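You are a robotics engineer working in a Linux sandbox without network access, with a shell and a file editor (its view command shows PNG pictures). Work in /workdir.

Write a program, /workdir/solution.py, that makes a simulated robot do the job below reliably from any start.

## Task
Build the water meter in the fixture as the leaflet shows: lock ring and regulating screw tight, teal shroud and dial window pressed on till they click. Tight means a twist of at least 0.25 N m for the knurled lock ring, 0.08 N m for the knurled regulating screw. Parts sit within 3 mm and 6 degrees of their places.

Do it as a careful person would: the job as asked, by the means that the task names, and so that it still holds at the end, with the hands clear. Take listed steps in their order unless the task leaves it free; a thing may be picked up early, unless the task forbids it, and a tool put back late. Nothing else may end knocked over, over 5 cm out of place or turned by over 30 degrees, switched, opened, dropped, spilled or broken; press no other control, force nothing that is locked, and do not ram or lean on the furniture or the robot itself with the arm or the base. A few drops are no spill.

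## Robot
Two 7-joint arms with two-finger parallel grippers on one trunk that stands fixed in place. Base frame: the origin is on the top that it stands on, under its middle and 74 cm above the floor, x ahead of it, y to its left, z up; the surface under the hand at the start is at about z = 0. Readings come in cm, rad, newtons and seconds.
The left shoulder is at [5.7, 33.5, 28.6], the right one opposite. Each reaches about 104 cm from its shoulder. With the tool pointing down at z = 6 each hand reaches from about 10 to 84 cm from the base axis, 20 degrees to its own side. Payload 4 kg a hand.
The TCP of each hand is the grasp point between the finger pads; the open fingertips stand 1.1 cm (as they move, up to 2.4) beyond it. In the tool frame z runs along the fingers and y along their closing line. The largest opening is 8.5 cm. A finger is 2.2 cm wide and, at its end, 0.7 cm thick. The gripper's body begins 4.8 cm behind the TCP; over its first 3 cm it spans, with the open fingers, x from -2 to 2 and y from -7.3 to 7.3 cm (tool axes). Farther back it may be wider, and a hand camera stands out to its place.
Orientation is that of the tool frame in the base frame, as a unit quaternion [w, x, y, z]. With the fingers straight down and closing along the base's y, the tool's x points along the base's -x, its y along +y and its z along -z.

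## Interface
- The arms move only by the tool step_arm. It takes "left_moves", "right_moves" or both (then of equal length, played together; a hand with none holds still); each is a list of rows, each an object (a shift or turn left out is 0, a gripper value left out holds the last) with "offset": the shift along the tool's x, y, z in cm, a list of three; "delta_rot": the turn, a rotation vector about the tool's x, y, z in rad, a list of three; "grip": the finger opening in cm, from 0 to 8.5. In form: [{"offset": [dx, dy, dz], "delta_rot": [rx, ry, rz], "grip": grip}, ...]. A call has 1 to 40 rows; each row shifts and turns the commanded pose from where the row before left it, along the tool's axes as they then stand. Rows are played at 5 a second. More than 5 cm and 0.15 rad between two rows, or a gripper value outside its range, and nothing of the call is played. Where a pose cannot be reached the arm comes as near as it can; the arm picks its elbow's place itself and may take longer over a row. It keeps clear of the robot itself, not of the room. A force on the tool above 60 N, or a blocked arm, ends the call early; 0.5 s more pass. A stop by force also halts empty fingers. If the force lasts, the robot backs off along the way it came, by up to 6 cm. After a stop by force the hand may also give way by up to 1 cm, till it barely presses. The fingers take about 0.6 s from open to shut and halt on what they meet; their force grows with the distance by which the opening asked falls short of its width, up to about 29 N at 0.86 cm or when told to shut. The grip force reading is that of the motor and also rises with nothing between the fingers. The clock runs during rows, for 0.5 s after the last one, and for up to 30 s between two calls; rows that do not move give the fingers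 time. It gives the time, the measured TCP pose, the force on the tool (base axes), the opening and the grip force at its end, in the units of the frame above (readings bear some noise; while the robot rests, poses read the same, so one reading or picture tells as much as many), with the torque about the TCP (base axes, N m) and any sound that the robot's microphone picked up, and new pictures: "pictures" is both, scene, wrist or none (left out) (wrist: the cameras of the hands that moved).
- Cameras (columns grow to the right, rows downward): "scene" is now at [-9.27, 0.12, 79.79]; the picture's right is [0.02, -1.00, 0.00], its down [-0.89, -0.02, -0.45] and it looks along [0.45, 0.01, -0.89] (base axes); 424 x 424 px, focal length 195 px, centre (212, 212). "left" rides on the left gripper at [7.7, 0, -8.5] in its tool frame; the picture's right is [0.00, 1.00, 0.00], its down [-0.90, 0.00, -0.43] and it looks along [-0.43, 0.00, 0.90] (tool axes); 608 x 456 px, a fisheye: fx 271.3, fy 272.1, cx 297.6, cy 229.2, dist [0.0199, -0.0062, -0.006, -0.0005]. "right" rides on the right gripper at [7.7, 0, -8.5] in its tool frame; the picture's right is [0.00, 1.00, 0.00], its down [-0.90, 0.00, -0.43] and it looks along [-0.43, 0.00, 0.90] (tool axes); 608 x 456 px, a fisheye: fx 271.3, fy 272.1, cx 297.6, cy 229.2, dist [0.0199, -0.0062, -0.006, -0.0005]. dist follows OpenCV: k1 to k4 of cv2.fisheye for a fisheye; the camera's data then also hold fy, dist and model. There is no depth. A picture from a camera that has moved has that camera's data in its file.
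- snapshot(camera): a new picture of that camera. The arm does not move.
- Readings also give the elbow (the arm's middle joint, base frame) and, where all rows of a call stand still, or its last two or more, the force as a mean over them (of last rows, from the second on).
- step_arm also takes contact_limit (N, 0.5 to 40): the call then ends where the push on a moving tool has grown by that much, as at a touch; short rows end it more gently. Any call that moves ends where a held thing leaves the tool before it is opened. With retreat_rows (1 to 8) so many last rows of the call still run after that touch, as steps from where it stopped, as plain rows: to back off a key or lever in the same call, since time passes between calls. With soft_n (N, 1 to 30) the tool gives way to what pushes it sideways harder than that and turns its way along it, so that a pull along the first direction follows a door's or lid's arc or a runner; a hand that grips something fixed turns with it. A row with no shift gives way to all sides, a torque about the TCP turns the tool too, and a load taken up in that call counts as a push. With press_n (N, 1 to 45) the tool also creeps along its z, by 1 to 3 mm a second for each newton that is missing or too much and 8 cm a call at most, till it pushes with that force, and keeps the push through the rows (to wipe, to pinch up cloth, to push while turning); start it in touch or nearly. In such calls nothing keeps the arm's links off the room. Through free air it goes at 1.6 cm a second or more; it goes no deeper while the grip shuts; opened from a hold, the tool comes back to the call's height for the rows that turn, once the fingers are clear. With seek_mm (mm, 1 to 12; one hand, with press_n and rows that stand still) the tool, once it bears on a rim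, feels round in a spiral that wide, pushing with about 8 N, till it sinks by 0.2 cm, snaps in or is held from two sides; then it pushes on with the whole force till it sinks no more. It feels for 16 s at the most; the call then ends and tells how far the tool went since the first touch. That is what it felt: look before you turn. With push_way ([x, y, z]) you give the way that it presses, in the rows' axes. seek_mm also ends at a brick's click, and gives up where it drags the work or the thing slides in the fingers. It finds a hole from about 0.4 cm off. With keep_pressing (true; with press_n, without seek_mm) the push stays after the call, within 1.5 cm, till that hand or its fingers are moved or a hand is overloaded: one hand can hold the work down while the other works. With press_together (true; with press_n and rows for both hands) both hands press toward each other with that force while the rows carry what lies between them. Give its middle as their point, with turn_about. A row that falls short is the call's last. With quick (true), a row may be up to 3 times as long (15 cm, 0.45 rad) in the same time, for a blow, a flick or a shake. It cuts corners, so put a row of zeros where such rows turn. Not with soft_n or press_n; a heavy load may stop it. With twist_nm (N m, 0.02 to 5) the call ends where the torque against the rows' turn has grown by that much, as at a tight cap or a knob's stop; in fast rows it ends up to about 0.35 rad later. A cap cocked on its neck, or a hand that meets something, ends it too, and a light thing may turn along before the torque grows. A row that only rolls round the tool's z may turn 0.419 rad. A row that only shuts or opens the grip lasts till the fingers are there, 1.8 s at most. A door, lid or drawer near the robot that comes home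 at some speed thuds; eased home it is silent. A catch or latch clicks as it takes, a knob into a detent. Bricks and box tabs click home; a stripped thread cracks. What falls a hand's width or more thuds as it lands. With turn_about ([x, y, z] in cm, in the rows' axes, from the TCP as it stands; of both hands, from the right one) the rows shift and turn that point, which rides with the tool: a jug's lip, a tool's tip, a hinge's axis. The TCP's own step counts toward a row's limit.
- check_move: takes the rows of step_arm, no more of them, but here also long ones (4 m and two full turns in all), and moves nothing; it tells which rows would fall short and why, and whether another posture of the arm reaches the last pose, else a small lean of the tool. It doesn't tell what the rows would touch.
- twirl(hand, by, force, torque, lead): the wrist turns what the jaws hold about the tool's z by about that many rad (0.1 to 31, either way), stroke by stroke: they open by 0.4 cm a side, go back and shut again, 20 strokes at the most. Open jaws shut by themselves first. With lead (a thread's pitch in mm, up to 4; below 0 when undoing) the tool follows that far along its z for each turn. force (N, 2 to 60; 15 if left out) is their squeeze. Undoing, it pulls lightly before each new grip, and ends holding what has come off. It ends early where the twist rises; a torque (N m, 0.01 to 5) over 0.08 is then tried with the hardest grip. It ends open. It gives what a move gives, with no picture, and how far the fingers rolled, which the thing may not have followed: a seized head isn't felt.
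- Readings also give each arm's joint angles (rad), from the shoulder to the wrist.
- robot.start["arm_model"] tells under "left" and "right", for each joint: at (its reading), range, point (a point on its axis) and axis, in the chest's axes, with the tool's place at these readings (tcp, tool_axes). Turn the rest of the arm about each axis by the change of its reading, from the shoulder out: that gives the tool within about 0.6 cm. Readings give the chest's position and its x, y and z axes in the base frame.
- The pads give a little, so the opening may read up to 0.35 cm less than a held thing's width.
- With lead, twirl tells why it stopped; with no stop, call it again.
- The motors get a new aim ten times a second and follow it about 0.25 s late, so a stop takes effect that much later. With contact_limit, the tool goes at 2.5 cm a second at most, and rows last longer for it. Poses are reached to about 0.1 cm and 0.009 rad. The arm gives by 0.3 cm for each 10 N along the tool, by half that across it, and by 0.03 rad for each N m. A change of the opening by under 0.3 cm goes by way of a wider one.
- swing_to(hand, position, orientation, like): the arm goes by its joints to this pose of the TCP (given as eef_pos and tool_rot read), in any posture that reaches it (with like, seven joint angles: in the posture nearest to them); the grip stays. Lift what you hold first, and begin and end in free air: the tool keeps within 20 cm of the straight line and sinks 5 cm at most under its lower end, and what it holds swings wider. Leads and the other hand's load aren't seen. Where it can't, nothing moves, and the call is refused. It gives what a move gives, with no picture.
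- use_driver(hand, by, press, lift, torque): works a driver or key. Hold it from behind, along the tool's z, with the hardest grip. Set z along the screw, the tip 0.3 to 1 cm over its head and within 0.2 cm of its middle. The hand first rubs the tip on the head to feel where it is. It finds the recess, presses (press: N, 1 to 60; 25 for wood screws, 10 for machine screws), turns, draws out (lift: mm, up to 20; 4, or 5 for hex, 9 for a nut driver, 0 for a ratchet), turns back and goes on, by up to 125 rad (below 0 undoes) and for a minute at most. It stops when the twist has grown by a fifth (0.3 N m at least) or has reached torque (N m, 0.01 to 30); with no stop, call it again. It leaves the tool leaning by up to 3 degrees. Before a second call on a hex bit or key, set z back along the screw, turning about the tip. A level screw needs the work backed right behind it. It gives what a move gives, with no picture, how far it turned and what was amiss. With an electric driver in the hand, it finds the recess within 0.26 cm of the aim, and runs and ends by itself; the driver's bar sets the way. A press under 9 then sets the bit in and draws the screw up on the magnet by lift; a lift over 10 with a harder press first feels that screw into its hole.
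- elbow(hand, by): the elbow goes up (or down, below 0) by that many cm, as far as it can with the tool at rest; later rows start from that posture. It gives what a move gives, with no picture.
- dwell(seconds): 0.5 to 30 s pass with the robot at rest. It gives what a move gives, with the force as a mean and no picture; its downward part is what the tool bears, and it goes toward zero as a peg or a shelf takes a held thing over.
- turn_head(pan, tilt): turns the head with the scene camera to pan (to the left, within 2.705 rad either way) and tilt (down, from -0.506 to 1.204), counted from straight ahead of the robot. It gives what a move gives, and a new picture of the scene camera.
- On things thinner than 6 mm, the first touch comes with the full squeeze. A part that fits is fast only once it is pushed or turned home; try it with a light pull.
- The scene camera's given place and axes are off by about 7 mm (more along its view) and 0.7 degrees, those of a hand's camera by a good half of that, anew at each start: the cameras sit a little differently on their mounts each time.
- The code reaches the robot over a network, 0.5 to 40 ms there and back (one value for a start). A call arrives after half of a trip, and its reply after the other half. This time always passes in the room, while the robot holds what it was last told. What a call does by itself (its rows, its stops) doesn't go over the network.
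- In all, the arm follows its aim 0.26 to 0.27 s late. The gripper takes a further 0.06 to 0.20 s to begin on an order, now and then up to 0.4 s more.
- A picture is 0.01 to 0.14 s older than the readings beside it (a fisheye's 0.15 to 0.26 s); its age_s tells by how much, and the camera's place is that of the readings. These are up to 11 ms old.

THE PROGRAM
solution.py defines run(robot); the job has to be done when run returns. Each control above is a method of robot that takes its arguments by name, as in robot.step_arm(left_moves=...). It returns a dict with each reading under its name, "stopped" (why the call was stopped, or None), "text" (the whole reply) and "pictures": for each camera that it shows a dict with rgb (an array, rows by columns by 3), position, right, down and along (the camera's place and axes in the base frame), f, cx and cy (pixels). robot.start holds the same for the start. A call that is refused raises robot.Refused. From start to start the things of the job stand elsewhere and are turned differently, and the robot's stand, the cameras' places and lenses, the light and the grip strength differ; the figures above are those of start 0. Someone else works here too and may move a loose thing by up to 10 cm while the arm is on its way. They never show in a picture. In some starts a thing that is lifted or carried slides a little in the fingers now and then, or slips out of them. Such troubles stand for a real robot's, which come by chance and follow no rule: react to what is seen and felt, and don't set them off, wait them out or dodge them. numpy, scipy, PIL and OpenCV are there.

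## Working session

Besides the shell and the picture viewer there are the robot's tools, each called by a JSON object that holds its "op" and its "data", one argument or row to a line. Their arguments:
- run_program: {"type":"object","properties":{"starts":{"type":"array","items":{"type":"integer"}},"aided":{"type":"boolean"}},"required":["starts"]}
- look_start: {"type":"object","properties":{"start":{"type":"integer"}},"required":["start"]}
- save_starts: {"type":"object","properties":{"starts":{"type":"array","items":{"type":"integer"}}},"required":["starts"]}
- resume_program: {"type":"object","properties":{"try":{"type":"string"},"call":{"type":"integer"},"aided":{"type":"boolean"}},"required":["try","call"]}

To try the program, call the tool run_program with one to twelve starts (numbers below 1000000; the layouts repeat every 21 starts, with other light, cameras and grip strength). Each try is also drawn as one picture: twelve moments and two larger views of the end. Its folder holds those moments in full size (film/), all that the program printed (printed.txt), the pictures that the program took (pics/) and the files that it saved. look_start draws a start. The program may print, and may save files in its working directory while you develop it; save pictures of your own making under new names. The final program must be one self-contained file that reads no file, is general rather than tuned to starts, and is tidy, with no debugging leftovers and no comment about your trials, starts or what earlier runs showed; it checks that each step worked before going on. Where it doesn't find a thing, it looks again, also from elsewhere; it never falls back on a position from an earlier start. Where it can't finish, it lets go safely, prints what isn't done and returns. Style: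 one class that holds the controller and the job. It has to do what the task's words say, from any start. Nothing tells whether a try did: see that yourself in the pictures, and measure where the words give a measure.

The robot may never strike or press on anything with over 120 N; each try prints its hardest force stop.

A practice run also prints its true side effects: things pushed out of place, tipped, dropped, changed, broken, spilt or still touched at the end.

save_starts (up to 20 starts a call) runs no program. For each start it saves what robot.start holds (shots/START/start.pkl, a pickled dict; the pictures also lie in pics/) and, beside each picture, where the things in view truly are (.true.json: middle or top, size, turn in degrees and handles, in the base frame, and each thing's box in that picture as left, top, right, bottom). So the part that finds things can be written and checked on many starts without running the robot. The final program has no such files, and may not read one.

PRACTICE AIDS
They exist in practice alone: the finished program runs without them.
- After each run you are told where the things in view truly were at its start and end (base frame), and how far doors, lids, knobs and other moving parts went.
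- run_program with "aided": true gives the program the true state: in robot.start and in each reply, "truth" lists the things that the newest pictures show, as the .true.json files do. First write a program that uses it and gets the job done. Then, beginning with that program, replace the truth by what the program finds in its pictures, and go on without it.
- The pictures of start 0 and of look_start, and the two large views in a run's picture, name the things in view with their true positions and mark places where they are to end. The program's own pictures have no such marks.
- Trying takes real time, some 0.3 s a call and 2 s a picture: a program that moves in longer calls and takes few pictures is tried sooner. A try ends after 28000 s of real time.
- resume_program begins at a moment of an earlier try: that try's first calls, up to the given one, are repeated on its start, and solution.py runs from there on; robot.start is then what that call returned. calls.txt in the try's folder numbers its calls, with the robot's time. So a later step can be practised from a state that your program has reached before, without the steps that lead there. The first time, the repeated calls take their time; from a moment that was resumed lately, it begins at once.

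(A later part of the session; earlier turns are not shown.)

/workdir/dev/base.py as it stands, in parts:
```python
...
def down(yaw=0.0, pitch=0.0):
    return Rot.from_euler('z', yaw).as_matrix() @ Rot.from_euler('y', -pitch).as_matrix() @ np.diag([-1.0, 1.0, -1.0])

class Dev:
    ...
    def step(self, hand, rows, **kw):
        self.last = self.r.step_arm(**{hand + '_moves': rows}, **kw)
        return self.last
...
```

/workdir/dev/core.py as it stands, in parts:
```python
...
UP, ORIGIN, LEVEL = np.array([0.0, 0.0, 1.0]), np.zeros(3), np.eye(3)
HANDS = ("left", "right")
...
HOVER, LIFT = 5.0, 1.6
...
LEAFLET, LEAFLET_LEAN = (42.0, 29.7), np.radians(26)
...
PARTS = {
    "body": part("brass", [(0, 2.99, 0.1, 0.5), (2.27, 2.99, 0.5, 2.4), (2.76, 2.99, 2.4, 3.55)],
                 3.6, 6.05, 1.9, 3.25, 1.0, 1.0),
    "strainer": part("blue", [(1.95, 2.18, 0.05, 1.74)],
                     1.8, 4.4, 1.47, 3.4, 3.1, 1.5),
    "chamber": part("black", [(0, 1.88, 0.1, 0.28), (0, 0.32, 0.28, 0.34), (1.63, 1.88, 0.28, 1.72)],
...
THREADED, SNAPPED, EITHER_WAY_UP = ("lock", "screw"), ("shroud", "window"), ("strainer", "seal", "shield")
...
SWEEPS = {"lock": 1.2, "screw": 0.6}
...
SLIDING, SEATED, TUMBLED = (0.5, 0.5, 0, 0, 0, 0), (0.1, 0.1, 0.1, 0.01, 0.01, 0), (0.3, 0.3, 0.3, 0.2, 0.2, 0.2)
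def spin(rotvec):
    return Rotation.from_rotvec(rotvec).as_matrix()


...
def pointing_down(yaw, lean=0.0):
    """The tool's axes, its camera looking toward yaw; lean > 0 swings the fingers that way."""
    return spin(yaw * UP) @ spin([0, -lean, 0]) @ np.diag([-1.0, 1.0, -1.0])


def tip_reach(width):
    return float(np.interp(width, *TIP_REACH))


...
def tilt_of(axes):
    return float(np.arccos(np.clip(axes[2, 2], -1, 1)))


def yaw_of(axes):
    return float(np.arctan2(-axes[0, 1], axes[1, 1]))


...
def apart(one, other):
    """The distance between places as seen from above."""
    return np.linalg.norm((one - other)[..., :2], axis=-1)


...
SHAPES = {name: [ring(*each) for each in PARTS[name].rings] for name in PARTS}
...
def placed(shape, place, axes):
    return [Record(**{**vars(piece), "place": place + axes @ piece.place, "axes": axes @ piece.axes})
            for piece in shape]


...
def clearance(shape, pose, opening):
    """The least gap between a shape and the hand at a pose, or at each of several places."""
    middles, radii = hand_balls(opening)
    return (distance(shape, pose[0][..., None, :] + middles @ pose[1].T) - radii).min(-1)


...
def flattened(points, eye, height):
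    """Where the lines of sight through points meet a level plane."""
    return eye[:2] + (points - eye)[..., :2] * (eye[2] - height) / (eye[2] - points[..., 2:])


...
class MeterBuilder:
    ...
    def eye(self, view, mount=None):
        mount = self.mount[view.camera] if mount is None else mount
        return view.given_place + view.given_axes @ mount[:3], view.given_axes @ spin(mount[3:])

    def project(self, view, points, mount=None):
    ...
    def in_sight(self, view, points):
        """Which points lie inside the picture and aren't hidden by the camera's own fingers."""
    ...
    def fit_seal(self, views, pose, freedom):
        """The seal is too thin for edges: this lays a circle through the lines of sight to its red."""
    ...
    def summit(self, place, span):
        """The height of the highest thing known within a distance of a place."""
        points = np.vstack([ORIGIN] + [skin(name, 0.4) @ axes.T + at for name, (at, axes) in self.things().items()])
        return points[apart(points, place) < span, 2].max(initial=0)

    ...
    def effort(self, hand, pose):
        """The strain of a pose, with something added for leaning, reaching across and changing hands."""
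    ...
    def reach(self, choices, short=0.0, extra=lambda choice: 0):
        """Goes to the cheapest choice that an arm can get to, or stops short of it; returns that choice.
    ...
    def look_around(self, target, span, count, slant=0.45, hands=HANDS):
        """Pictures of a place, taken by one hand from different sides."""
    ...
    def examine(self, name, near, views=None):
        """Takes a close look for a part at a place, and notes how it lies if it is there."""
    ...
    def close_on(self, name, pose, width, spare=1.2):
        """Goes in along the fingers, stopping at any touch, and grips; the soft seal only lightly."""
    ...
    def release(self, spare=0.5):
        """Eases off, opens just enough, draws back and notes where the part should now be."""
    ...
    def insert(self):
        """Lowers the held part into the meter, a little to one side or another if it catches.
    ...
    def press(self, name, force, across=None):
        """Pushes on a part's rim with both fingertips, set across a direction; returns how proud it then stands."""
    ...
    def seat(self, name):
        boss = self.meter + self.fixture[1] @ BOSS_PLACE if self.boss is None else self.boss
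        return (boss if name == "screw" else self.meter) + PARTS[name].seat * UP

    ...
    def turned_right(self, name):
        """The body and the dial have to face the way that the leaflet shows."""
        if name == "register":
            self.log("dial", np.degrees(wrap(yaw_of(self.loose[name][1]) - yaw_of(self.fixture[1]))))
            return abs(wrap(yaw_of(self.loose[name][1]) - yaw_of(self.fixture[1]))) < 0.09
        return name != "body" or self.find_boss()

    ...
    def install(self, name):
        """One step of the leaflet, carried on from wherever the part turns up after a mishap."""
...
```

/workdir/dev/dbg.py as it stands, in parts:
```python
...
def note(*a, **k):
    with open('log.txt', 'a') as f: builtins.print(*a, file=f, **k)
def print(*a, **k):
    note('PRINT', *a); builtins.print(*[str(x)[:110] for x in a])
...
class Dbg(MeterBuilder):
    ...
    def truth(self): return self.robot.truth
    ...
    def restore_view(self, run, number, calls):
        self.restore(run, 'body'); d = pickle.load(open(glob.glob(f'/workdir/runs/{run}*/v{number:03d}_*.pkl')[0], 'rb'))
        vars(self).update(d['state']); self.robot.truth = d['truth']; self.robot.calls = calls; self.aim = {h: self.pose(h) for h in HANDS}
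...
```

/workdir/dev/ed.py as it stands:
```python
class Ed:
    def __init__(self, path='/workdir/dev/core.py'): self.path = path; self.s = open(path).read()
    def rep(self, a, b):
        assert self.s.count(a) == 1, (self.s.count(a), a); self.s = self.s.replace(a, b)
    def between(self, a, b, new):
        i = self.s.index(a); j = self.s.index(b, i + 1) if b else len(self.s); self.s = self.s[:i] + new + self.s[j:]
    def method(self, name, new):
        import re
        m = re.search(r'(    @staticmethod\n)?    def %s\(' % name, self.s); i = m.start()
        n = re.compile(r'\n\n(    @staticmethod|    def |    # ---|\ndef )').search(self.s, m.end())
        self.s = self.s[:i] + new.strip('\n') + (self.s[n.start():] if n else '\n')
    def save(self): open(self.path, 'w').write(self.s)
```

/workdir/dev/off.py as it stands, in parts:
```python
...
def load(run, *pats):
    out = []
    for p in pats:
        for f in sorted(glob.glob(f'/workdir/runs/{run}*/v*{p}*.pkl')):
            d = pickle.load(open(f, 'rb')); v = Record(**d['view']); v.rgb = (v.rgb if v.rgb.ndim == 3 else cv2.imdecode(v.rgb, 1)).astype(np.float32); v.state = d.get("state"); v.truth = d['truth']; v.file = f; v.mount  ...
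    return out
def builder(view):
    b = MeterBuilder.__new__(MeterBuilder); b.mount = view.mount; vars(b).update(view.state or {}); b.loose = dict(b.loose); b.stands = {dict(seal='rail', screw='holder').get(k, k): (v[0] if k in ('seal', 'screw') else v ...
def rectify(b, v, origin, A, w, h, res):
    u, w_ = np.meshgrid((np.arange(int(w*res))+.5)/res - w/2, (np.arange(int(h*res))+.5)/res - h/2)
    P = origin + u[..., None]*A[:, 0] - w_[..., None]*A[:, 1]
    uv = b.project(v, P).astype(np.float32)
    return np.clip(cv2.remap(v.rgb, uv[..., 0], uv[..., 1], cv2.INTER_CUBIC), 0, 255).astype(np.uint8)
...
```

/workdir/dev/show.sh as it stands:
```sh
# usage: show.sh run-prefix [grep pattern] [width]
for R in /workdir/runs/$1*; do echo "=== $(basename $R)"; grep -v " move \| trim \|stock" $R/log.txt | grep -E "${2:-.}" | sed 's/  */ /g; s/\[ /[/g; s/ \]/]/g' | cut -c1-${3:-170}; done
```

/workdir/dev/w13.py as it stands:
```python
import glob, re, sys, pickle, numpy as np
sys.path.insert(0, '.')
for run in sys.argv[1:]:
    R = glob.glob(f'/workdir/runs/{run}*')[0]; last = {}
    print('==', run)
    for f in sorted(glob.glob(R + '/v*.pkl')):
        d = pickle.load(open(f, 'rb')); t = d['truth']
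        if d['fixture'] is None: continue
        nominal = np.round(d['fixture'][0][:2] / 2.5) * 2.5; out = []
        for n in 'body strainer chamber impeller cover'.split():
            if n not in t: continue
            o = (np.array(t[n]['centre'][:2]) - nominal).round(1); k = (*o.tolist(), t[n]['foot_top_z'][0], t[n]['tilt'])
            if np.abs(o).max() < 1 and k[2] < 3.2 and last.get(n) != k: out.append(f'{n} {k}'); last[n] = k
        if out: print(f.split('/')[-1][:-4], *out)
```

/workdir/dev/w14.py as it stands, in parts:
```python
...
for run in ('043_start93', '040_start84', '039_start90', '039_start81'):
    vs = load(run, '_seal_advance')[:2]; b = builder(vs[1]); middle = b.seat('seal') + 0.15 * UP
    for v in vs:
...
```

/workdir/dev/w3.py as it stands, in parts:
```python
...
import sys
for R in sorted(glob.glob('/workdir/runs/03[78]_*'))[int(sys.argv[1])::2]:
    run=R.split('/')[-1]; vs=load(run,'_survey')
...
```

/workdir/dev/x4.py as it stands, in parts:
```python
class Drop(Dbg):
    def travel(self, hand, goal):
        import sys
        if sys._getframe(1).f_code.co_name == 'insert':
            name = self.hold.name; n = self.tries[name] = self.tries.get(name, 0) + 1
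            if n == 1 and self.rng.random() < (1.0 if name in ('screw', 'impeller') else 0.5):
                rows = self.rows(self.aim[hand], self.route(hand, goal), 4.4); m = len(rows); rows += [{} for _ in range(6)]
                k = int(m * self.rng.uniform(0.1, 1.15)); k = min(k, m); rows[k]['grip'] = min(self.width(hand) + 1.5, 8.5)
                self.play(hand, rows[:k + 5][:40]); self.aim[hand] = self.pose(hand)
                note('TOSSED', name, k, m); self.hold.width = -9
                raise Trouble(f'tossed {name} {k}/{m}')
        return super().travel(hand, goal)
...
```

View /tmp/a.png

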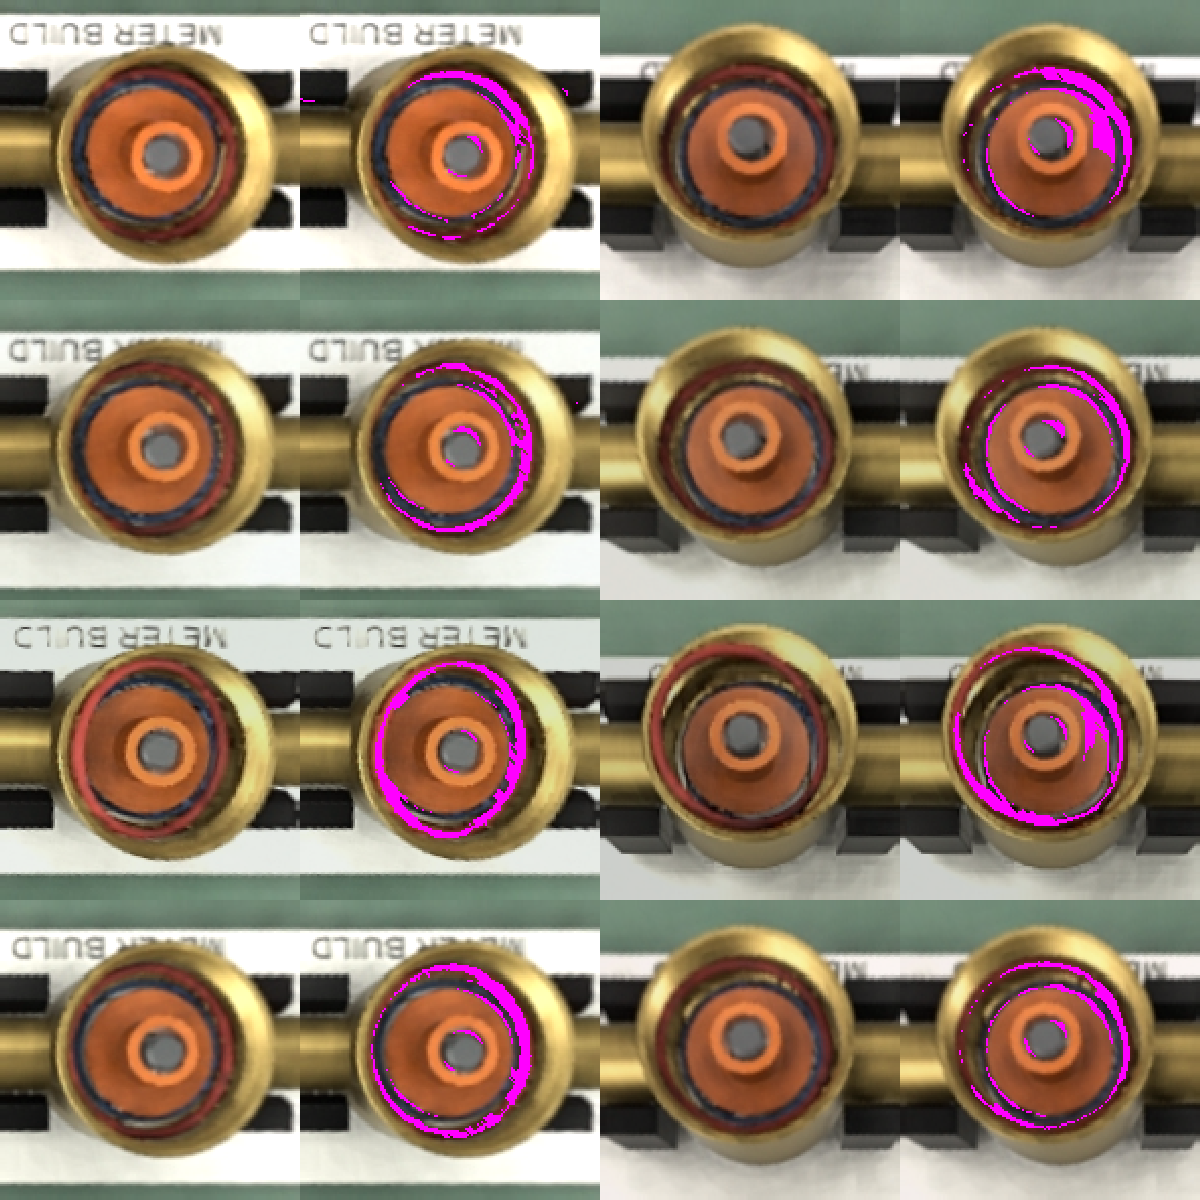

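```bash
cd /workdir/dev; python - <<'EOF'
from ed import Ed
e = Ed(); r = e.rep
r('''        """The seal is too thin for edges: this lays a circle through the lines of sight to its red."""
''', '''        """The seal is too thin for edges: this lays a circle through the lines of sight to its red.

        Those that end on the cover in the meter are left out, since orange looks red in the shade."""
''')
r('''            eyes, ways = eyes + [np.tile''', '''            red = red[apart(flattened(red, eye, 3.5), self.meter[:2]) > PARTS["cover"].radius + 0.25]
            eyes, ways = eyes + [np.tile''')
e.save()
EOF
cat > w8.py <<'EOF'
from off import *
for R in sorted(glob.glob('/workdir/runs/039_*') + glob.glob('/workdir/runs/04[0-3]_*')+ glob.glob('/workdir/runs/03[78]_*')):
    run = R.split('/')[-1]; vs = load(run, '_seal_advance')
    for i in range(0, min(len(vs), 6) - 1, 2):
        b = builder(vs[i + 1]); t = vs[i + 1].truth['seal']; views = vs[i:i + 2]
        p, s = b.fit_seal(views, (b.seat('seal'), LEVEL), TUMBLED[:5])
        c = np.array(t['centre']) - 0.15 * UP
        line = f"{run} {i} truth {(c - b.seat('seal')).round(2)} {t['tilt']} | refit from flat {(p[0] - b.seat('seal')).round(2)} {round(np.degrees(tilt_of(p[1])))} {s:.2f}"
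        hs = load(run, '_seal_check_hold')
        if hs and i == 0:
            v = hs[0]; b = builder(v); h = b.hold; before = v.tool[0] + v.tool[1] @ h.place, v.tool[1] @ h.axes
            q, s = b.fit_seal([v], before, TUMBLED[:5]); c = np.array(v.truth['seal']['centre']) - 0.15 * UP
            line += f" | hold err before {(before[0] - c).round(2)} after {(q[0] - c).round(2)} {s:.2f} {h.share:.2f}"
        print(re.sub(' +', ' ', line), flush=True)
EOF
python w8.py
```

```text
037_start64 0 truth [ 0.03 -0.02 0.05] 0 | refit from flat [-0.05 -0.09 0.2 ] 6 0.83 | hold err before [ 0.02 0.08 -0.04] after [ 0.08 -0.01 0.07] 0.72 0.97
037_start65 0 truth [-0.03 -0.06 0.05] 0 | refit from flat [-0.01 -0.04 0.19] 6 0.92 | hold err before [ 0.04 0.12 -0.08] after [ 0.03 0.04 -0.05] 0.78 0.94
037_start70 0 truth [-0.1 -0.02 0.05] 0 | refit from flat [-0.11 -0.02 0.1 ] 3 0.89 | hold err before [ 0.04 -0.02 0.02] after [ 0.09 -0.07 0.07] 0.72 0.97
037_start76 0 truth [ 0.04 -0.02 0.05] 0 | refit from flat [-0.01 -0.01 0.05] 4 1.00 | hold err before [ 0.02 -0.05 -0.03] after [ 0.07 -0.02 -0.06] 0.78 1.00
038_start66 0 truth [ 0.05 -0.05 0.05] 0 | refit from flat [-0.03 -0.07 0.18] 6 0.89 | hold err before [ 0.04 0.04 -0.07] after [ 0.06 0.02 -0.1 ] 0.69 0.97
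038_start67 0 truth [ 0.01 -0.22 0.45] 12 | refit from flat [ 0.05 -0.18 0.52] 12 1.00 | hold err before [ -7. -16.64 5.99] after [ -7. -17.46 5.99] 0.06 0.89
038_start67 2 truth [ 0.01 -0.12 0.05] 0 | refit from flat [ 0.01 -0.09 0.2 ] 6 0.94
038_start79 0 truth [-0.07 -0.03 0.05] 0 | refit from flat [-0.15 -0.09 0.07] 2 0.97 | hold err before [ 0.02 -0.01 -0.03] after [ 0.06 -0. -0.07] 0.67 1.00
039_start80 0 truth [-0.02 0.14 0.05] 0 | refit from flat [-0.1 0.13 0.03] 1 1.00 | hold err before [-0.07 -0.02 -0.05] after [ 0.02 0.05 -0. ] 0.78 0.97
039_start81 0 truth [ 0.02 -0.18 0.15] 5 | refit from flat [-0.01 -0.14 0.32] 9 0.97 | hold err before [ 0.04 0.13 -0.06] after [0.08 0. 0.04] 0.78 0.97
039_start81 2 truth [ 0.02 -0.08 0.15] 2 | refit from flat [-0.05 -0.09 0.18] 6 0.81
039_start82 0 truth [-0. -0.09 0.05] 0 | refit from flat [ 0.1 -0.11 0.04] 5 0.78 | hold err before [-0.05 0.06 -0.11] after [-0.02 -0. -0.08] 0.69 0.94
039_start83 0 truth [ 0.01 -0.02 0.05] 0 | refit from flat [-0.06 -0.03 0.1 ] 5 0.86 | hold err before [ 0.04 0.14 -0.06] after [ 0.06 0.04 -0.05] 0.72 1.00
039_start84 0 truth [-0.05 -0.21 0.55] 15 | refit from flat [-0.07 -0.21 0.53] 15 0.97 | hold err before [ 0.01 0.2 -0.29] after [ 0. 0.07 -0.14] 0.72 1.00
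039_start84 2 truth [ 0.05 -0.11 0.05] 0 | refit from flat [ 0.07 -0.14 -0. ] 3 0.97
039_start85 0 truth [-0. -0.14 0.55] 16 | refit from flat [ 0.02 -0.2 0.55] 15 1.00 | hold err before [-0.07 0.26 -0.33] after [-0. 0.04 -0.13] 0.72 0.94
039_start86 0 truth [-0.01 -0.09 0.05] 0 | refit from flat [-0.07 -0.18 0. ] 1 0.86 | hold err before [-0.01 0.22 -0.56] after [ 0.01 -0.02 -0. ] 0.67 0.83
039_start87 0 truth [-0.05 -0.05 0.05] 0 | refit from flat [-0.09 -0.07 -0.04] 3 0.89 | hold err before [ 0.09 0.15 -0.36] after [ 0.1 0. -0.26] 0.72 0.94
039_start88 0 truth [ 0.06 -0.02 0.05] 0 | refit from flat [ 0.11 -0.07 0.04] 4 1.00 | hold err before [-0.02 -0.03 -0.1 ] after [-0.02 -0.03 -0.07] 0.75 0.97
039_start89 0 truth [0.07 0.15 0.55] 16 | refit from flat [0.13 0.14 0.61] 16 0.97 | hold err before [-0.05 -0.31 -0.73] after [ 0.03 -0.1 -0.05] 0.61 0.69
039_start90 0 truth [-0.08 -0.23 0.55] 16 | refit from flat [-0.07 -0.22 0.59] 15 0.97 | hold err before [ 0.06 0.13 -0.13] after [ 0.05 0.01 -0.07] 0.78 0.92
039_start90 2 truth [0.02 0.07 0.05] 0 | refit from flat [-0.04 0.05 0.11] 3 1.00
039_start91 0 truth [-0.03 -0. 0.05] 0 | refit from flat [-0.03 -0.01 0.13] 4 0.89 | hold err before [-0. -0.01 -0.03] after [ 0.05 -0.02 -0.01] 0.69 0.94
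040_start84 0 truth [-0.05 -0.11 0.05] 0 | refit from flat [-0.1 -0.12 0.05] 4 0.78
040_start84 2 truth [-0.05 -0.11 0.05] 0 | refit from flat [-0.07 -0.16 0.03] 1 0.78
041_start85 0 truth [-0. -0.04 0.05] 0 | refit from flat [-0.06 -0.04 0.08] 5 0.83
042_start90 0 truth [ 0.02 -0.03 0.05] 0 | refit from flat [-0.1 -0.09 0.08] 3 0.89
043_start100 0 truth [-0.06 0.06 0.05] 0 | refit from flat [-0.08 0.07 -0.02] 2 1.00 | hold err before [-0.01 -0.04 -0.03] after [ 0.02 -0.03 -0.06] 0.78 1.00
043_start101 0 truth [-0.03 -0.08 0.05] 0 | refit from flat [-0.01 -0.14 0.04] 2 1.00 | hold err before [-0. -0.1 -0.03] after [0.05 0.01 0.05] 0.78 0.97
043_start102 0 truth [-0.03 0.03 0.05] 0 | refit from flat [-0.07 -0. 0.19] 4 0.92 | hold err before [-0.04 -0.06 0.13] after [-0.02 0.02 -0.06] 0.67 0.94
043_start103 0 truth [-0.1 0.01 0.05] 0 | refit from flat [-0.07 0.04 0.21] 3 0.94 | hold err before [0.05 0.04 0.03] after [0.07 0.02 0.03] 0.64 0.94
043_start92 0 truth [ 0.08 -0.02 0.05] 0 | refit from flat [ 0.01 -0.02 0.17] 6 0.94 | hold err before [ 0.02 0.1 -0.07] after [ 0.03 0.03 -0.05] 0.75 0.97
043_start93 0 truth [ 0.1 -0.12 0.05] 0 | refit from flat [ 0.16 -0.16 0.02] 6 0.69 | hold err before [ 0.1 0.2 -0.15] after [ 0.09 0.07 -0.09] 0.78 0.94
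043_start93 2 truth [ 0.1 -0.12 0.05] 0 | refit from flat [ 0.16 -0.13 0.04] 6 0.67
043_start94 0 truth [-0.01 -0.06 0.05] 0 | refit from flat [-0.14 -0.02 0.07] 4 0.75 | hold err before [-0.05 0.07 0.03] after [ 0.01 0.07 -0.13] 0.64 0.94
043_start95 0 truth [ 0.02 -0.04 0.05] 0 | refit from flat [-0.06 -0.06 -0.01] 4 0.86 | hold err before [ 0.07 0. -0.08] after [ 0.05 -0.02 -0.12] 0.75 0.97
043_start96 0 truth [-0.04 0.02 0.05] 0 | refit from flat [-0.06 0.02 0.12] 3 1.00 | hold err before [0. 0.07 0.02] after [0.02 0.01 0.03] 0.72 1.00
043_start97 0 truth [-0. 0.11 0.05] 0 | refit from flat [-0.04 0.08 0.06] 2 1.00 | hold err before [-0. -0.07 -0.04] after [ 0.07 -0.01 -0. ] 0.78 1.00
043_start98 0 truth [-0.05 -0.07 0.05] 0 | refit from flat [-0.08 -0.02 0.08] 2 0.97 | hold err before [ 0.03 -0.04 -0.02] after [ 0.05 -0.04 -0.07] 0.78 0.94
043_start99 0 truth [-0.03 -0.01 0.05] 0 | refit from flat [-0.12 -0.03 0.04] 2 0.97 | hold err before [-0.04 0.02 0.02] after [-0.03 -0. -0.01] 0.72 0.89
```

```bash
cd /workdir/dev; python - <<'EOF'
from ed import Ed
e = Ed(); r = e.rep
e.method('home', '''
    def home(self, name):
        """Whether a part lies where it belongs, level and all the way down. The seal is measured less finely."""
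        shift, tilt = np.linalg.norm(self.loose[name][0] - self.seat(name)), tilt_of(self.loose[name][1])
        return shift < 0.4 and tilt < 0.2 if name == "seal" else shift < 0.3 and tilt < 0.1

    def off_axis(self, name):
        """Whether the impeller or the cover, which have the most play, is seated to one side and is to be centred."""
        shift, tilt = self.loose[name][0] - self.seat(name), tilt_of(self.loose[name][1])
        seated = abs(shift[2]) < 0.2 and tilt < 0.1
        return name in ("impeller", "cover") and self.step.pinches < 3 and seated and 0.12 < apart(shift, ORIGIN) < 0.6
''')
e.method('clasp', '''
    def clasp(self, name, place, yaws=None, spare=1.2):
        """Grips a part that stands in the meter from straight above, with room to turn it."""
        part, sweep, choices = PARTS[name], SWEEPS.get(name, 0), []
        tcp = place + (part.tip + tip_reach(part.width)) * UP
        if yaws is None:
            yaws = yaw_of(self.fixture[1]) + np.radians(np.arange(0, 360, 180 if name == "screw" else 30))
        for yaw in yaws:
            for hand in HANDS:
                cost = max(self.effort(hand, (tcp, pointing_down(yaw + side * sweep))) for side in (-1, 1))
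                choices += [Record(cost=cost, hand=hand, pose=(tcp, pointing_down(yaw)))] * int(cost < np.inf)
        self.close_on(name, self.reach(choices, HOVER).pose, part.width, spare)

    def centre(self, name):
        """Draws a part onto the meter's axis by pinching it along the way that it is off."""
        self.step.pinches += 1
        x, y, _ = self.loose[name][0] - self.meter
        self.clasp(name, self.seat(name) + 0.25 * UP, np.arctan2(y, x) + QUARTER_TURNS, 0.9)
        self.release(0.7)
''')
r('''UP, ORIGIN, LEVEL = np.array([0.0, 0.0, 1.0]), np.zeros(3), np.eye(3)
''', '''UP, ORIGIN, LEVEL = np.array([0.0, 0.0, 1.0]), np.zeros(3), np.eye(3)
QUARTER_TURNS = np.array([-0.5, 0.5]) * np.pi
''')
r('''    def press(self, name, force, across=None):
        """Pushes on a part's rim with both fingertips, set across a direction; returns how proud it then stands."""
        part, hand = PARTS[name], self.active
        inner, outer, top = *part.rings[-1][:2], part.height
        opening = np.clip(inner + outer - 0.7, 0, 3.5 if part.seat < 3.5 else 8.5)
        yaws = np.radians(np.arange(0, 360, 30)) if across is None else across + np.array([-0.5, 0.5]) * np.pi
''', '''    def press(self, name, force, way=None, tilt=0.0):
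        """Pushes on a part's rim with both fingertips; returns how proud it then stands.

        If the part is tilted one way, its high side leans inward, and one fingertip is set to meet that."""
        part, hand = PARTS[name], self.active
        inner, outer, top = *part.rings[-1][:2], part.height
        opening = np.clip(inner + outer - 0.7 - 1.4 * top * np.sin(tilt), 0, 3.5 if part.seat < 3.5 else 8.5)
        yaws = np.radians(np.arange(0, 360, 30)) if way is None else way + QUARTER_TURNS
''')
r('''        entered = aside < 0.5 and tilt < (0.5 if name == "seal" else 0.3) and place[2] < part.stop + 1.0
''', '''        entered = aside < 0.5 and tilt < (0.5 if name in DROPPED_IN else 0.3) and place[2] < part.stop + 1.0
''')
r('''        elif entered and name not in ("body", *THREADED) and not self.home(name) and step.pushes:
            self.press(name, 9, np.arctan2(axes[1, 2], axes[0, 2]) + step.pushes.pop())
''', '''        elif self.off_axis(name):
            self.centre(name)
        elif entered and name not in ("body", *THREADED) and not self.home(name) and step.pushes:
            self.press(name, 9, np.arctan2(axes[1, 2], axes[0, 2]) + step.pushes.pop(), tilt)
''')
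r('''EITHER_WAY_UP = ("lock", "screw"), ("shroud", "window"), ("strainer", "seal", "shield")
''', '''EITHER_WAY_UP = ("lock", "screw"), ("shroud", "window"), ("strainer", "seal", "shield")
DROPPED_IN = ("strainer", "chamber", "seal")  # their seats lie deeper in the body than the fingers can go
''')
r('''fast=False, pushes=[-0.5, 0.5, 0])''', '''fast=False, pushes=[-0.5, 0.5, 0], pinches=0)''')
r('''                if self.home(name) and (self.step.fast or name not in THREADED + SNAPPED) and self.turned_right(name):
''', '''                fast = self.step.fast or name not in THREADED + SNAPPED
                if fast and self.home(name) and not self.off_axis(name) and self.turned_right(name):
''')
e.save()
EOF
python clean.py /tmp/clean.py; python - <<'EOF'
import sys; sys.path.insert(0,'/workdir/dev')
from core import *
body = placed(SHAPES['cup'], UP, LEVEL)
for name in ('cover','impeller'):
    p = PARTS[name]
    for up, spare in ((0,0.5),(0.25,0.9),(0.25,1.2)):
        tcp = (p.seat + up + p.tip + tip_reach(p.width)) * UP
        print(name, up, spare, clearance(body, (tcp, pointing_down(0)), p.width + spare))
EOF
ls ../runs/043_start98 | grep strainer | head -6; ls ../runs/043_start102 | grep cover; ls ../runs/043_start100 | grep cover; sh show.sh 043_start100 "fit cover"
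```

```text
1790 lines
cover 0 0.5 0.15702975444263334
cover 0.25 0.9 0.21278344187826848
cover 0.25 1.2 0.16034605254980994
impeller 0 0.5 0.5464569619631903
impeller 0.25 0.9 0.47678588618402684
impeller 0.25 1.2 0.3640757087293205
state_strainer.pkl
v025_strainer_approach.pkl
v026_strainer_pick.pkl
v027_strainer_check_hold.pkl
v028_strainer_advance.pkl
v029_strainer_advance.pkl
state_cover.pkl
v047_cover_approach.pkl
v048_cover_pick.pkl
v049_cover_check_hold.pkl
v050_cover_advance.pkl
v051_cover_advance.pkl
state_cover.pkl
v040_cover_approach.pkl
v041_cover_pick.pkl
v042_cover_check_hold.pkl
v043_cover_advance.pkl
v044_cover_advance.pkl
=== 043_start100
[396 #239] fit cover [50.01 -7.69 3.02] off seat [0.03 -0.14 0.02] tilt 0.113 share 0.718 look 1.292 colour 0.852 merit 151.042
```

```bash
cd /workdir/dev; python - <<'EOF'
from ed import Ed
e = Ed(); r = e.rep
r('yaws=None, spare=1.2', 'yaws=None'); r('.pose, part.width, spare)', '.pose, part.width)'); r('QUARTER_TURNS, 0.9)', 'QUARTER_TURNS)')
e.save()
EOF
cat > x2.py <<'EOF'
def run(robot):
    t = robot.start['time']
    run, number, calls, _, names = min([('043_start98', 29, 140, 240, ['strainer']), ('043_start102', 51, 283, 454, ['cover', 'seal', 'plate', 'shield', 'lock']), ('043_start100', 44, 239, 396, ['cover', 'seal', 'plate', 'shield', 'lock'])], key=lambda e: abs(e[3] - t))
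    b = Dbg(robot); b.restore_view(run, number, calls); b.tag = names[0]
    top = b.meter + b.summit(b.meter, 4) * UP
    b.examine(names[0], b.step.last, b.look_around(top, 14.5, 2, hands=[b.active]))
    try:
        for name in names:
            b.install(name)
    except Exception as e:
        note(traceback.format_exc()); print('FAILED', repr(e))
EOF
cd ..; cat dev/core.py dev/dbg.py dev/x2.py > solution.py
```

```text
(no output)
```

{"op": "resume_program", "data": {
  "try": "043_start98",
  "call": 140,
  "aided": true
}}

```text
start 98: the program ran to its end; ended at 282 s after 25 calls; force stops 0; side effects: none; picture: runs/044_start98/film.png
truly, at the start (base frame, cm): brass meter body middle [38.9, -20.4, 1.8], turned -39.0 degrees; blue strainer ring middle [35.7, -4.1, 0.9], turned 11.0 degrees; black measuring chamber middle [23.2, -9.6, 0.9], turned -24.0 degrees; white impeller middle [18.0, -0.2, 1.4], turned -11.0 degrees; orange chamber cover middle [35.4, 8.1, 0.7], turned 7.0 degrees; red seal ring middle [19.6, 7.5, 1.0], turned -28.0 degrees; brass sealing plate middle [62.2, -18.5, 0.7], turned 22.0 degrees; steel shield ring middle [75.0, -11.8, 0.5], turned -13.0 degrees; dial register middle [66.6, -9.9, 1.6], turned -28.0 degrees; knurled lock ring middle [84.5, -14.2, 1.1], turned 17.0 degrees; teal shroud middle [72.0, -1.3, 1.4], turned -8.0 degrees; white dial window middle [65.2, 6.8, 0.7], turned 1.0 degrees; knurled regulating screw middle [79.0, 7.0, 1.8], turned 0.0 degrees; leaflet middle [56.8, 21.9, 13.3], turned 1.0 degrees
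truly, at the end (base frame, cm): brass meter body middle [50.0, -7.5, 2.8], turned 0.0 degrees; blue strainer ring middle [50.0, -7.5, 2.4], turned 9.0 degrees; black measuring chamber middle [23.2, -9.6, 0.9], turned -24.0 degrees; orange chamber cover middle [35.4, 8.1, 0.7], turned 7.0 degrees; brass sealing plate middle [62.2, -18.5, 0.7], turned 22.0 degrees; steel shield ring middle [75.0, -11.8, 0.5], turned -13.0 degrees; dial register middle [66.6, -9.9, 1.6], turned -28.0 degrees; knurled lock ring middle [84.5, -14.2, 1.1], turned 17.0 degrees; teal shroud middle [72.0, -1.3, 1.4], turned -8.0 degrees; white dial window middle [65.2, 6.8, 0.7], turned 1.0 degrees; knurled regulating screw middle [79.0, 7.0, 1.8], turned 0.0 degrees; leaflet middle [56.8, 21.9, 13.3], turned 1.0 degrees
```

{"op": "resume_program", "data": {
  "try": "043_start102",
  "call": 283,
  "aided": true
}}

```text
start 102: the program ran to its end; ended at 820 s after 211 calls; force stops 0; side effects: none; picture: runs/045_start102/film.png
truly, at the start (base frame, cm): brass meter body middle [14.5, 18.0, 1.8], turned -61.0 degrees; blue strainer ring middle [38.4, -2.6, 0.9], turned -112.0 degrees; black measuring chamber middle [33.9, 17.9, 0.9], turned -107.0 degrees; white impeller middle [29.1, 24.1, 1.4], turned -125.0 degrees; orange chamber cover middle [42.4, 15.4, 0.7], turned -95.0 degrees; red seal ring middle [42.1, 25.6, 1.0], turned -83.0 degrees; brass sealing plate middle [11.3, -13.7, 0.7], turned -74.0 degrees; steel shield ring middle [26.0, -20.4, 0.5], turned -66.0 degrees; dial register middle [36.7, -16.1, 1.6], turned -110.0 degrees; knurled lock ring middle [16.8, -37.7, 1.1], turned -109.0 degrees; teal shroud middle [36.6, -24.7,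 1.4], turned -91.0 degrees; white dial window middle [47.6, -21.9, 0.7], turned -103.0 degrees; knurled regulating screw middle [42.0, -34.0, 1.8], turned -90.0 degrees; leaflet middle [57.4, 4.6, 13.3], turned -91.0 degrees
truly, at the end (base frame, cm): brass meter body middle [27.5, -4.9, 2.8], turned -89.0 degrees; brass sealing plate middle [27.6, -4.9, 4.3], turned -44.0 degrees; steel shield ring middle [27.5, -5.0, 4.5], turned -46.0 degrees; dial register middle [36.7, -16.1, 1.6], turned -110.0 degrees; knurled lock ring middle [27.5, -4.9, 5.0], turned 135.0 degrees; teal shroud middle [36.6, -24.7, 1.4], turned -91.0 degrees; white dial window middle [47.6, -21.9, 0.7], turned -103.0 degrees; knurled regulating screw middle [42.0, -34.0, 1.8], turned -90.0 degrees; leaflet middle [57.4, 4.6, 13.3], turned -91.0 degrees
```

{"op": "resume_program", "data": {
  "try": "043_start100",
  "call": 239,
  "aided": true
}}

```text
start 100: the program ran to its end; ended at 804 s after 228 calls; force stops 0; side effects: none; picture: runs/046_start100/film.png
truly, at the start (base frame, cm): brass meter body middle [24.2, -16.7, 1.8], turned 16.0 degrees; blue strainer ring middle [31.5, 2.4, 0.9], turned -26.0 degrees; black measuring chamber middle [27.5, -7.4, 0.9], turned 19.0 degrees; white impeller middle [20.6, -0.6, 1.4], turned 17.0 degrees; orange chamber cover middle [42.9, 5.6, 0.7], turned -9.0 degrees; red seal ring middle [24.7, 10.2, 0.6], turned -14.0 degrees; brass sealing plate middle [66.7, -18.7, 0.7], turned -13.0 degrees; steel shield ring middle [75.2, -17.0, 0.5], turned -17.0 degrees; dial register middle [53.0, 8.0, 1.6], turned 40.0 degrees; knurled lock ring middle [83.2, -17.8, 1.1], turned -4.0 degrees; teal shroud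 middle [66.2, -2.7, 1.4], turned 9.0 degrees; white dial window middle [67.0, 8.7, 0.7], turned 27.0 degrees; knurled regulating screw middle [79.0, 7.0, 1.8], turned 0.0 degrees; leaflet middle [58.2, 24.2, 13.3], turned 1.0 degrees
truly, at the end (base frame, cm): brass meter body middle [49.9, -7.5, 2.8], turned 1.0 degrees; blue strainer ring middle [49.9, -7.6, 2.4], turned -23.0 degrees; black measuring chamber middle [49.9, -7.5, 2.4], turned 40.0 degrees; white impeller middle [49.8, -7.5, 3.2], turned 31.0 degrees; orange chamber cover middle [49.9, -7.5, 3.7], turned -8.0 degrees; red seal ring middle [49.9, -7.5, 3.6], turned 16.0 degrees; brass sealing plate middle [49.9, -7.5, 4.3], turned -1.0 degrees; steel shield ring middle [49.9, -7.6, 4.5], turned -6.0 degrees; dial register middle [53.0, 8.0, 1.6], turned 40.0 degrees; knurled lock ring middle [49.9, -7.5, 5.0], turned 11.0 degrees; teal shroud middle [66.2, -2.7, 1.4], turned 9.0 degrees; white dial window middle [67.0, 8.7, 0.7], turned 27.0 degrees; leaflet middle [58.2, 24.2, 13.3], turned 1.0 degrees
Trying again: the right hand did not get where it should (stopped in row 12 (right hand): the held thing left
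```

```bash
cd /workdir/dev; sh show.sh 044 "." 170; for r in 045 046; do sh show.sh $r "fit cover|lowered|gripped cover|PRINT|TRUTH" 170; done; python w13.py 045 046
```

```text
=== 044_start98
[249 #148] fit strainer [50.16 -7.63 2.8] off seat [0.11 -0.14 1.3] tilt 15.015 share 0.792 look 1.432 colour 0.765 merit 152.68
 truth True err [0.03 -0.03 0.07] tilt 15 yaw 10.0 
CHECKPOINT strainer 148
[274 #157] pressed strainer 0.607 []
[282 #165] fit strainer [50.05 -7.49 1.54] off seat [0. -0.01 0.04] tilt 0.057 share 0.782 look 1.227 colour 0.553 merit 146.622
 truth True err [0.05 0.01 0.04] tilt 0 yaw 9.0 
[282 #165] host body [0.07 0.01 1.] 0.724 [0. -0.01 0.04] 0.057
TRUTH strainer [0.02 0.] [1.5, 3.3] 0 9.0
=== 045_start102
[464 #291] fit cover [27.57 -5.14 3.01] off seat [0.04 -0.21 0.01] tilt 0.099 share 0.64 look 1.29 colour 0.855 merit 123.579
[483 #298] gripped cover 1.96 2.0 25.1 [-0.03 -0.02 -0.01]
[497 #310] fit cover [27.54 -4.96 3.11] off seat [0.04 -0.05 0.11] tilt 0.179 share 0.705 look 1.269 colour 0.844 merit 144.98
TRUTH cover [0.01 0.08] [3.0, 4.5] 0 -124.0
[541 #340] lowered seal [0.04 0.05 0.18] [0.1, -0.4, 0.4] 5.17
TRUTH seal [0.01 0.08] [3.4, 3.7] 0 -114.0
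[585 #375] lowered plate [0.12 -0.08 0.78] [-0.6, -0.4, -0.8] 2.76
[592 #380] lowered plate [-0.04 -0.12 0.01] [0.4, -0.6, -0.3] 2.76
TRUTH plate [0.01 -0.02] [3.7, 5.0] 0 -43.0
[638 #414] lowered shield [0.05 0.06 -0.04] [0.2, 0.8, 0.3] 4.06
TRUTH shield [0.01 -0.02] [4.0, 5.0] 0 -46.0
[711 #481] lowered lock [0.03 0.02 0.03] [-0.6, -0.3, -3.6] 5.89
TRUTH lock [0.01 0.08] [4.0, 6.1] 0 135.0
=== 046_start100
[405 #247] fit cover [50.03 -7.7 3.02] off seat [0.05 -0.15 0.02] tilt 0.149 share 0.739 look 1.304 colour 0.855 merit 160.375
[425 #255] gripped cover 1.94 2.0 24.3 [-0.03 0.02 0.09]
[438 #267] fit cover [49.95 -7.54 2.99] off seat [-0.01 0.03 -0.01] tilt 0.138 share 0.709 look 1.304 colour 0.839 merit 150.097
TRUTH cover [-0.11 0.01] [3.0, 4.5] 0 -9.0
PRINT Trying again: the right hand did not get where it should (stopped in row 12 (right hand): the held thing left the tool; the commanded pose is now the measured one).
[540 #337] lowered seal [-0.03 0.08 0.05] [-0.2, 0.1, 0.9] 5.13
TRUTH seal [-0.11 0.01] [3.4, 3.7] 0 15.0
[591 #371] lowered plate [-0.06 0.04 -0.01] [-0.5, -0.1, -0.5] 2.75
TRUTH plate [-0.11 0.01] [3.7, 5.0] 0 -2.0
[636 #402] lowered shield [-0.01 0.03 -0.04] [-0.3, -0.2, -0.3] 4.05
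TRUTH shield [-0.11 -0.09] [4.0, 5.0] 0 -7.0
[700 #454] lowered lock [-0. 0.01 0.01] [0.0, -0.1, -2.3] 5.88
TRUTH lock [-0.11 0.01] [4.0, 6.1] 0 11.0
== 045
v052_cover_run body (0.0, 0.1, 1.0, 0) strainer (0.1, 0.0, 1.5, 0) chamber (0.1, -0.1, 1.5, 0) impeller (0.0, -0.2, 1.8, 0) cover (0.1, -0.2, 3.0, 0)
v054_cover_advance chamber (0.0, 0.0, 1.5, 0) impeller (0.0, 0.0, 1.8, 0) cover (0.0, 0.1, 3.0, 0)
v066_plate_advance strainer (0.0, 0.0, 1.5, 0) cover (0.0, 0.0, 3.0, 0)
v079_lock_advance strainer (0.1, 0.1, 1.5, 0) chamber (0.1, 0.0, 1.5, 0) cover (0.1, 0.0, 3.0, 0)
== 046
v045_cover_run body (0.0, -0.1, 1.0, 0) strainer (0.0, -0.1, 1.5, 0) chamber (0.0, -0.2, 1.5, 0) impeller (-0.1, -0.3, 1.8, 0) cover (0.0, -0.2, 3.0, 0)
v047_cover_advance chamber (-0.1, 0.0, 1.5, 0) impeller (-0.1, 0.0, 1.8, 0) cover (-0.1, 0.0, 3.0, 0)
v066_plate_advance impeller (-0.2, 0.0, 1.8, 0)
v078_lock_advance body (-0.1, 0.0, 1.0, 0) strainer (-0.1, -0.1, 1.5, 0)
```

```bash
cd /workdir/dev; cat > w15.py <<'EOF'
from off import *
best = None
for run in ('043_start97', '043_start94', '043_start92'):
    for v in load(run, '_survey') + load(run, '_find_bench') + load(run, '_approach'):
        b = builder(v); st = load(run, '_body_approach')[0].state
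        place, axes = st['leaflet']; A = axes @ spin([np.pi / 2 - LEAFLET_LEAN, 0, 0]); mid = place + LEAFLET[1] / 2 * A[:, 1]
        pts = np.array([mid + u * A[:, 0] + w * A[:, 1] for u in np.linspace(-20, 20, 9) for w in np.linspace(-14, 14, 7)])
        px = b.project(v, pts); s = b.in_sight(v, pts).mean() ** 3 * ConvexHull(px).volume
        if best is None or s > best[0]: best = s, b, v, mid, A
s, b, v, mid, A = best; print(v.file, s)
cv2.imwrite('/tmp/a.png', rectify(b, v, mid, A, 44, 32, 28)[..., ::-1])
EOF
python w15.py; ls /workdir/*.png /workdir/dev/*.png /tmp/leaf* 2>/dev/null | head
```

```text
/workdir/runs/043_start97/v013__survey.pkl 27075.384045477087
```

View /tmp/a.png

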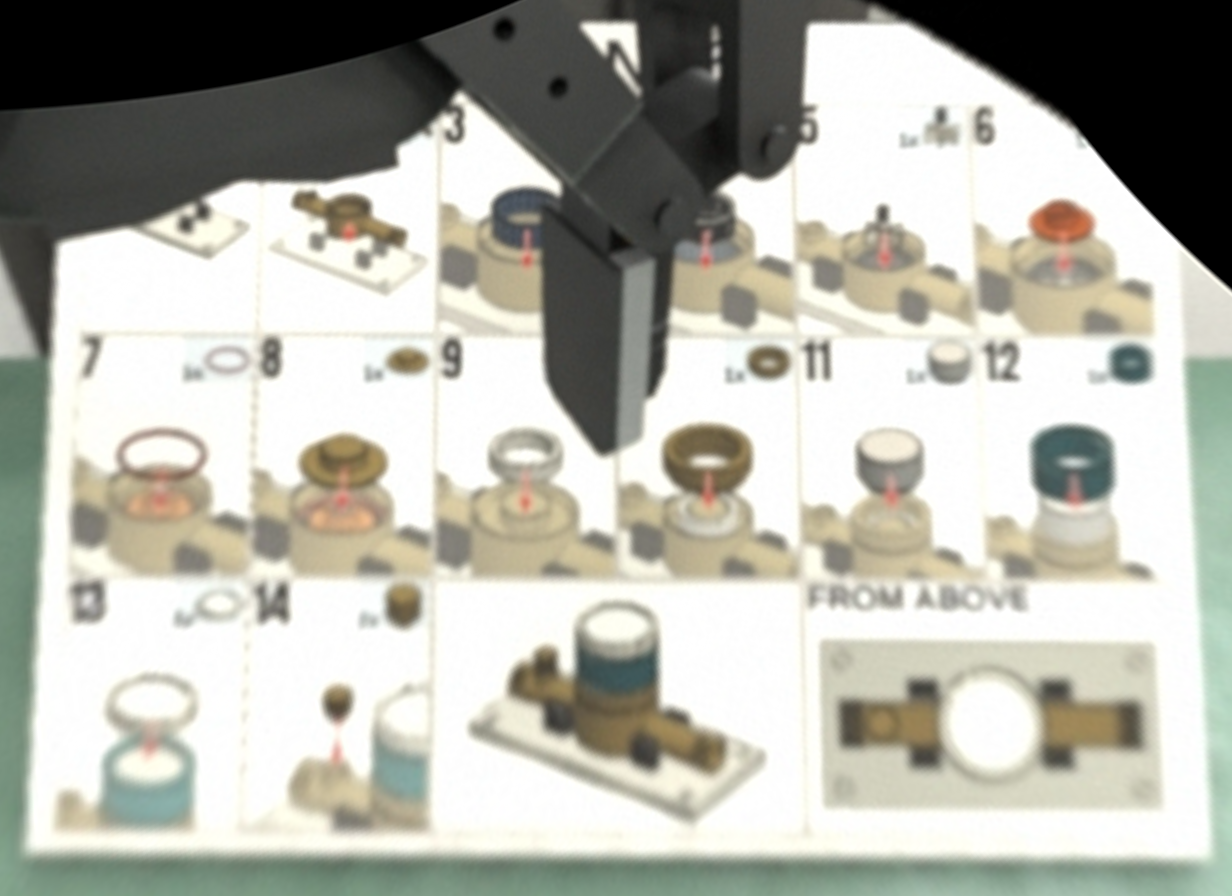

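```bash
cd /workdir; cp dev/core.py dev/core_v6.py; sed -i "s/(1.0 if name in ('screw', 'impeller') else 0.5)/0.4/" dev/x4.py; cat dev/core.py dev/dbg.py dev/x4.py > solution.py; python -c "import ast;ast.parse(open('solution.py').read())"; rm -rf runs/0[0-2]*/pics runs/03[0-6]*/pics
```

```text
(no output)
```

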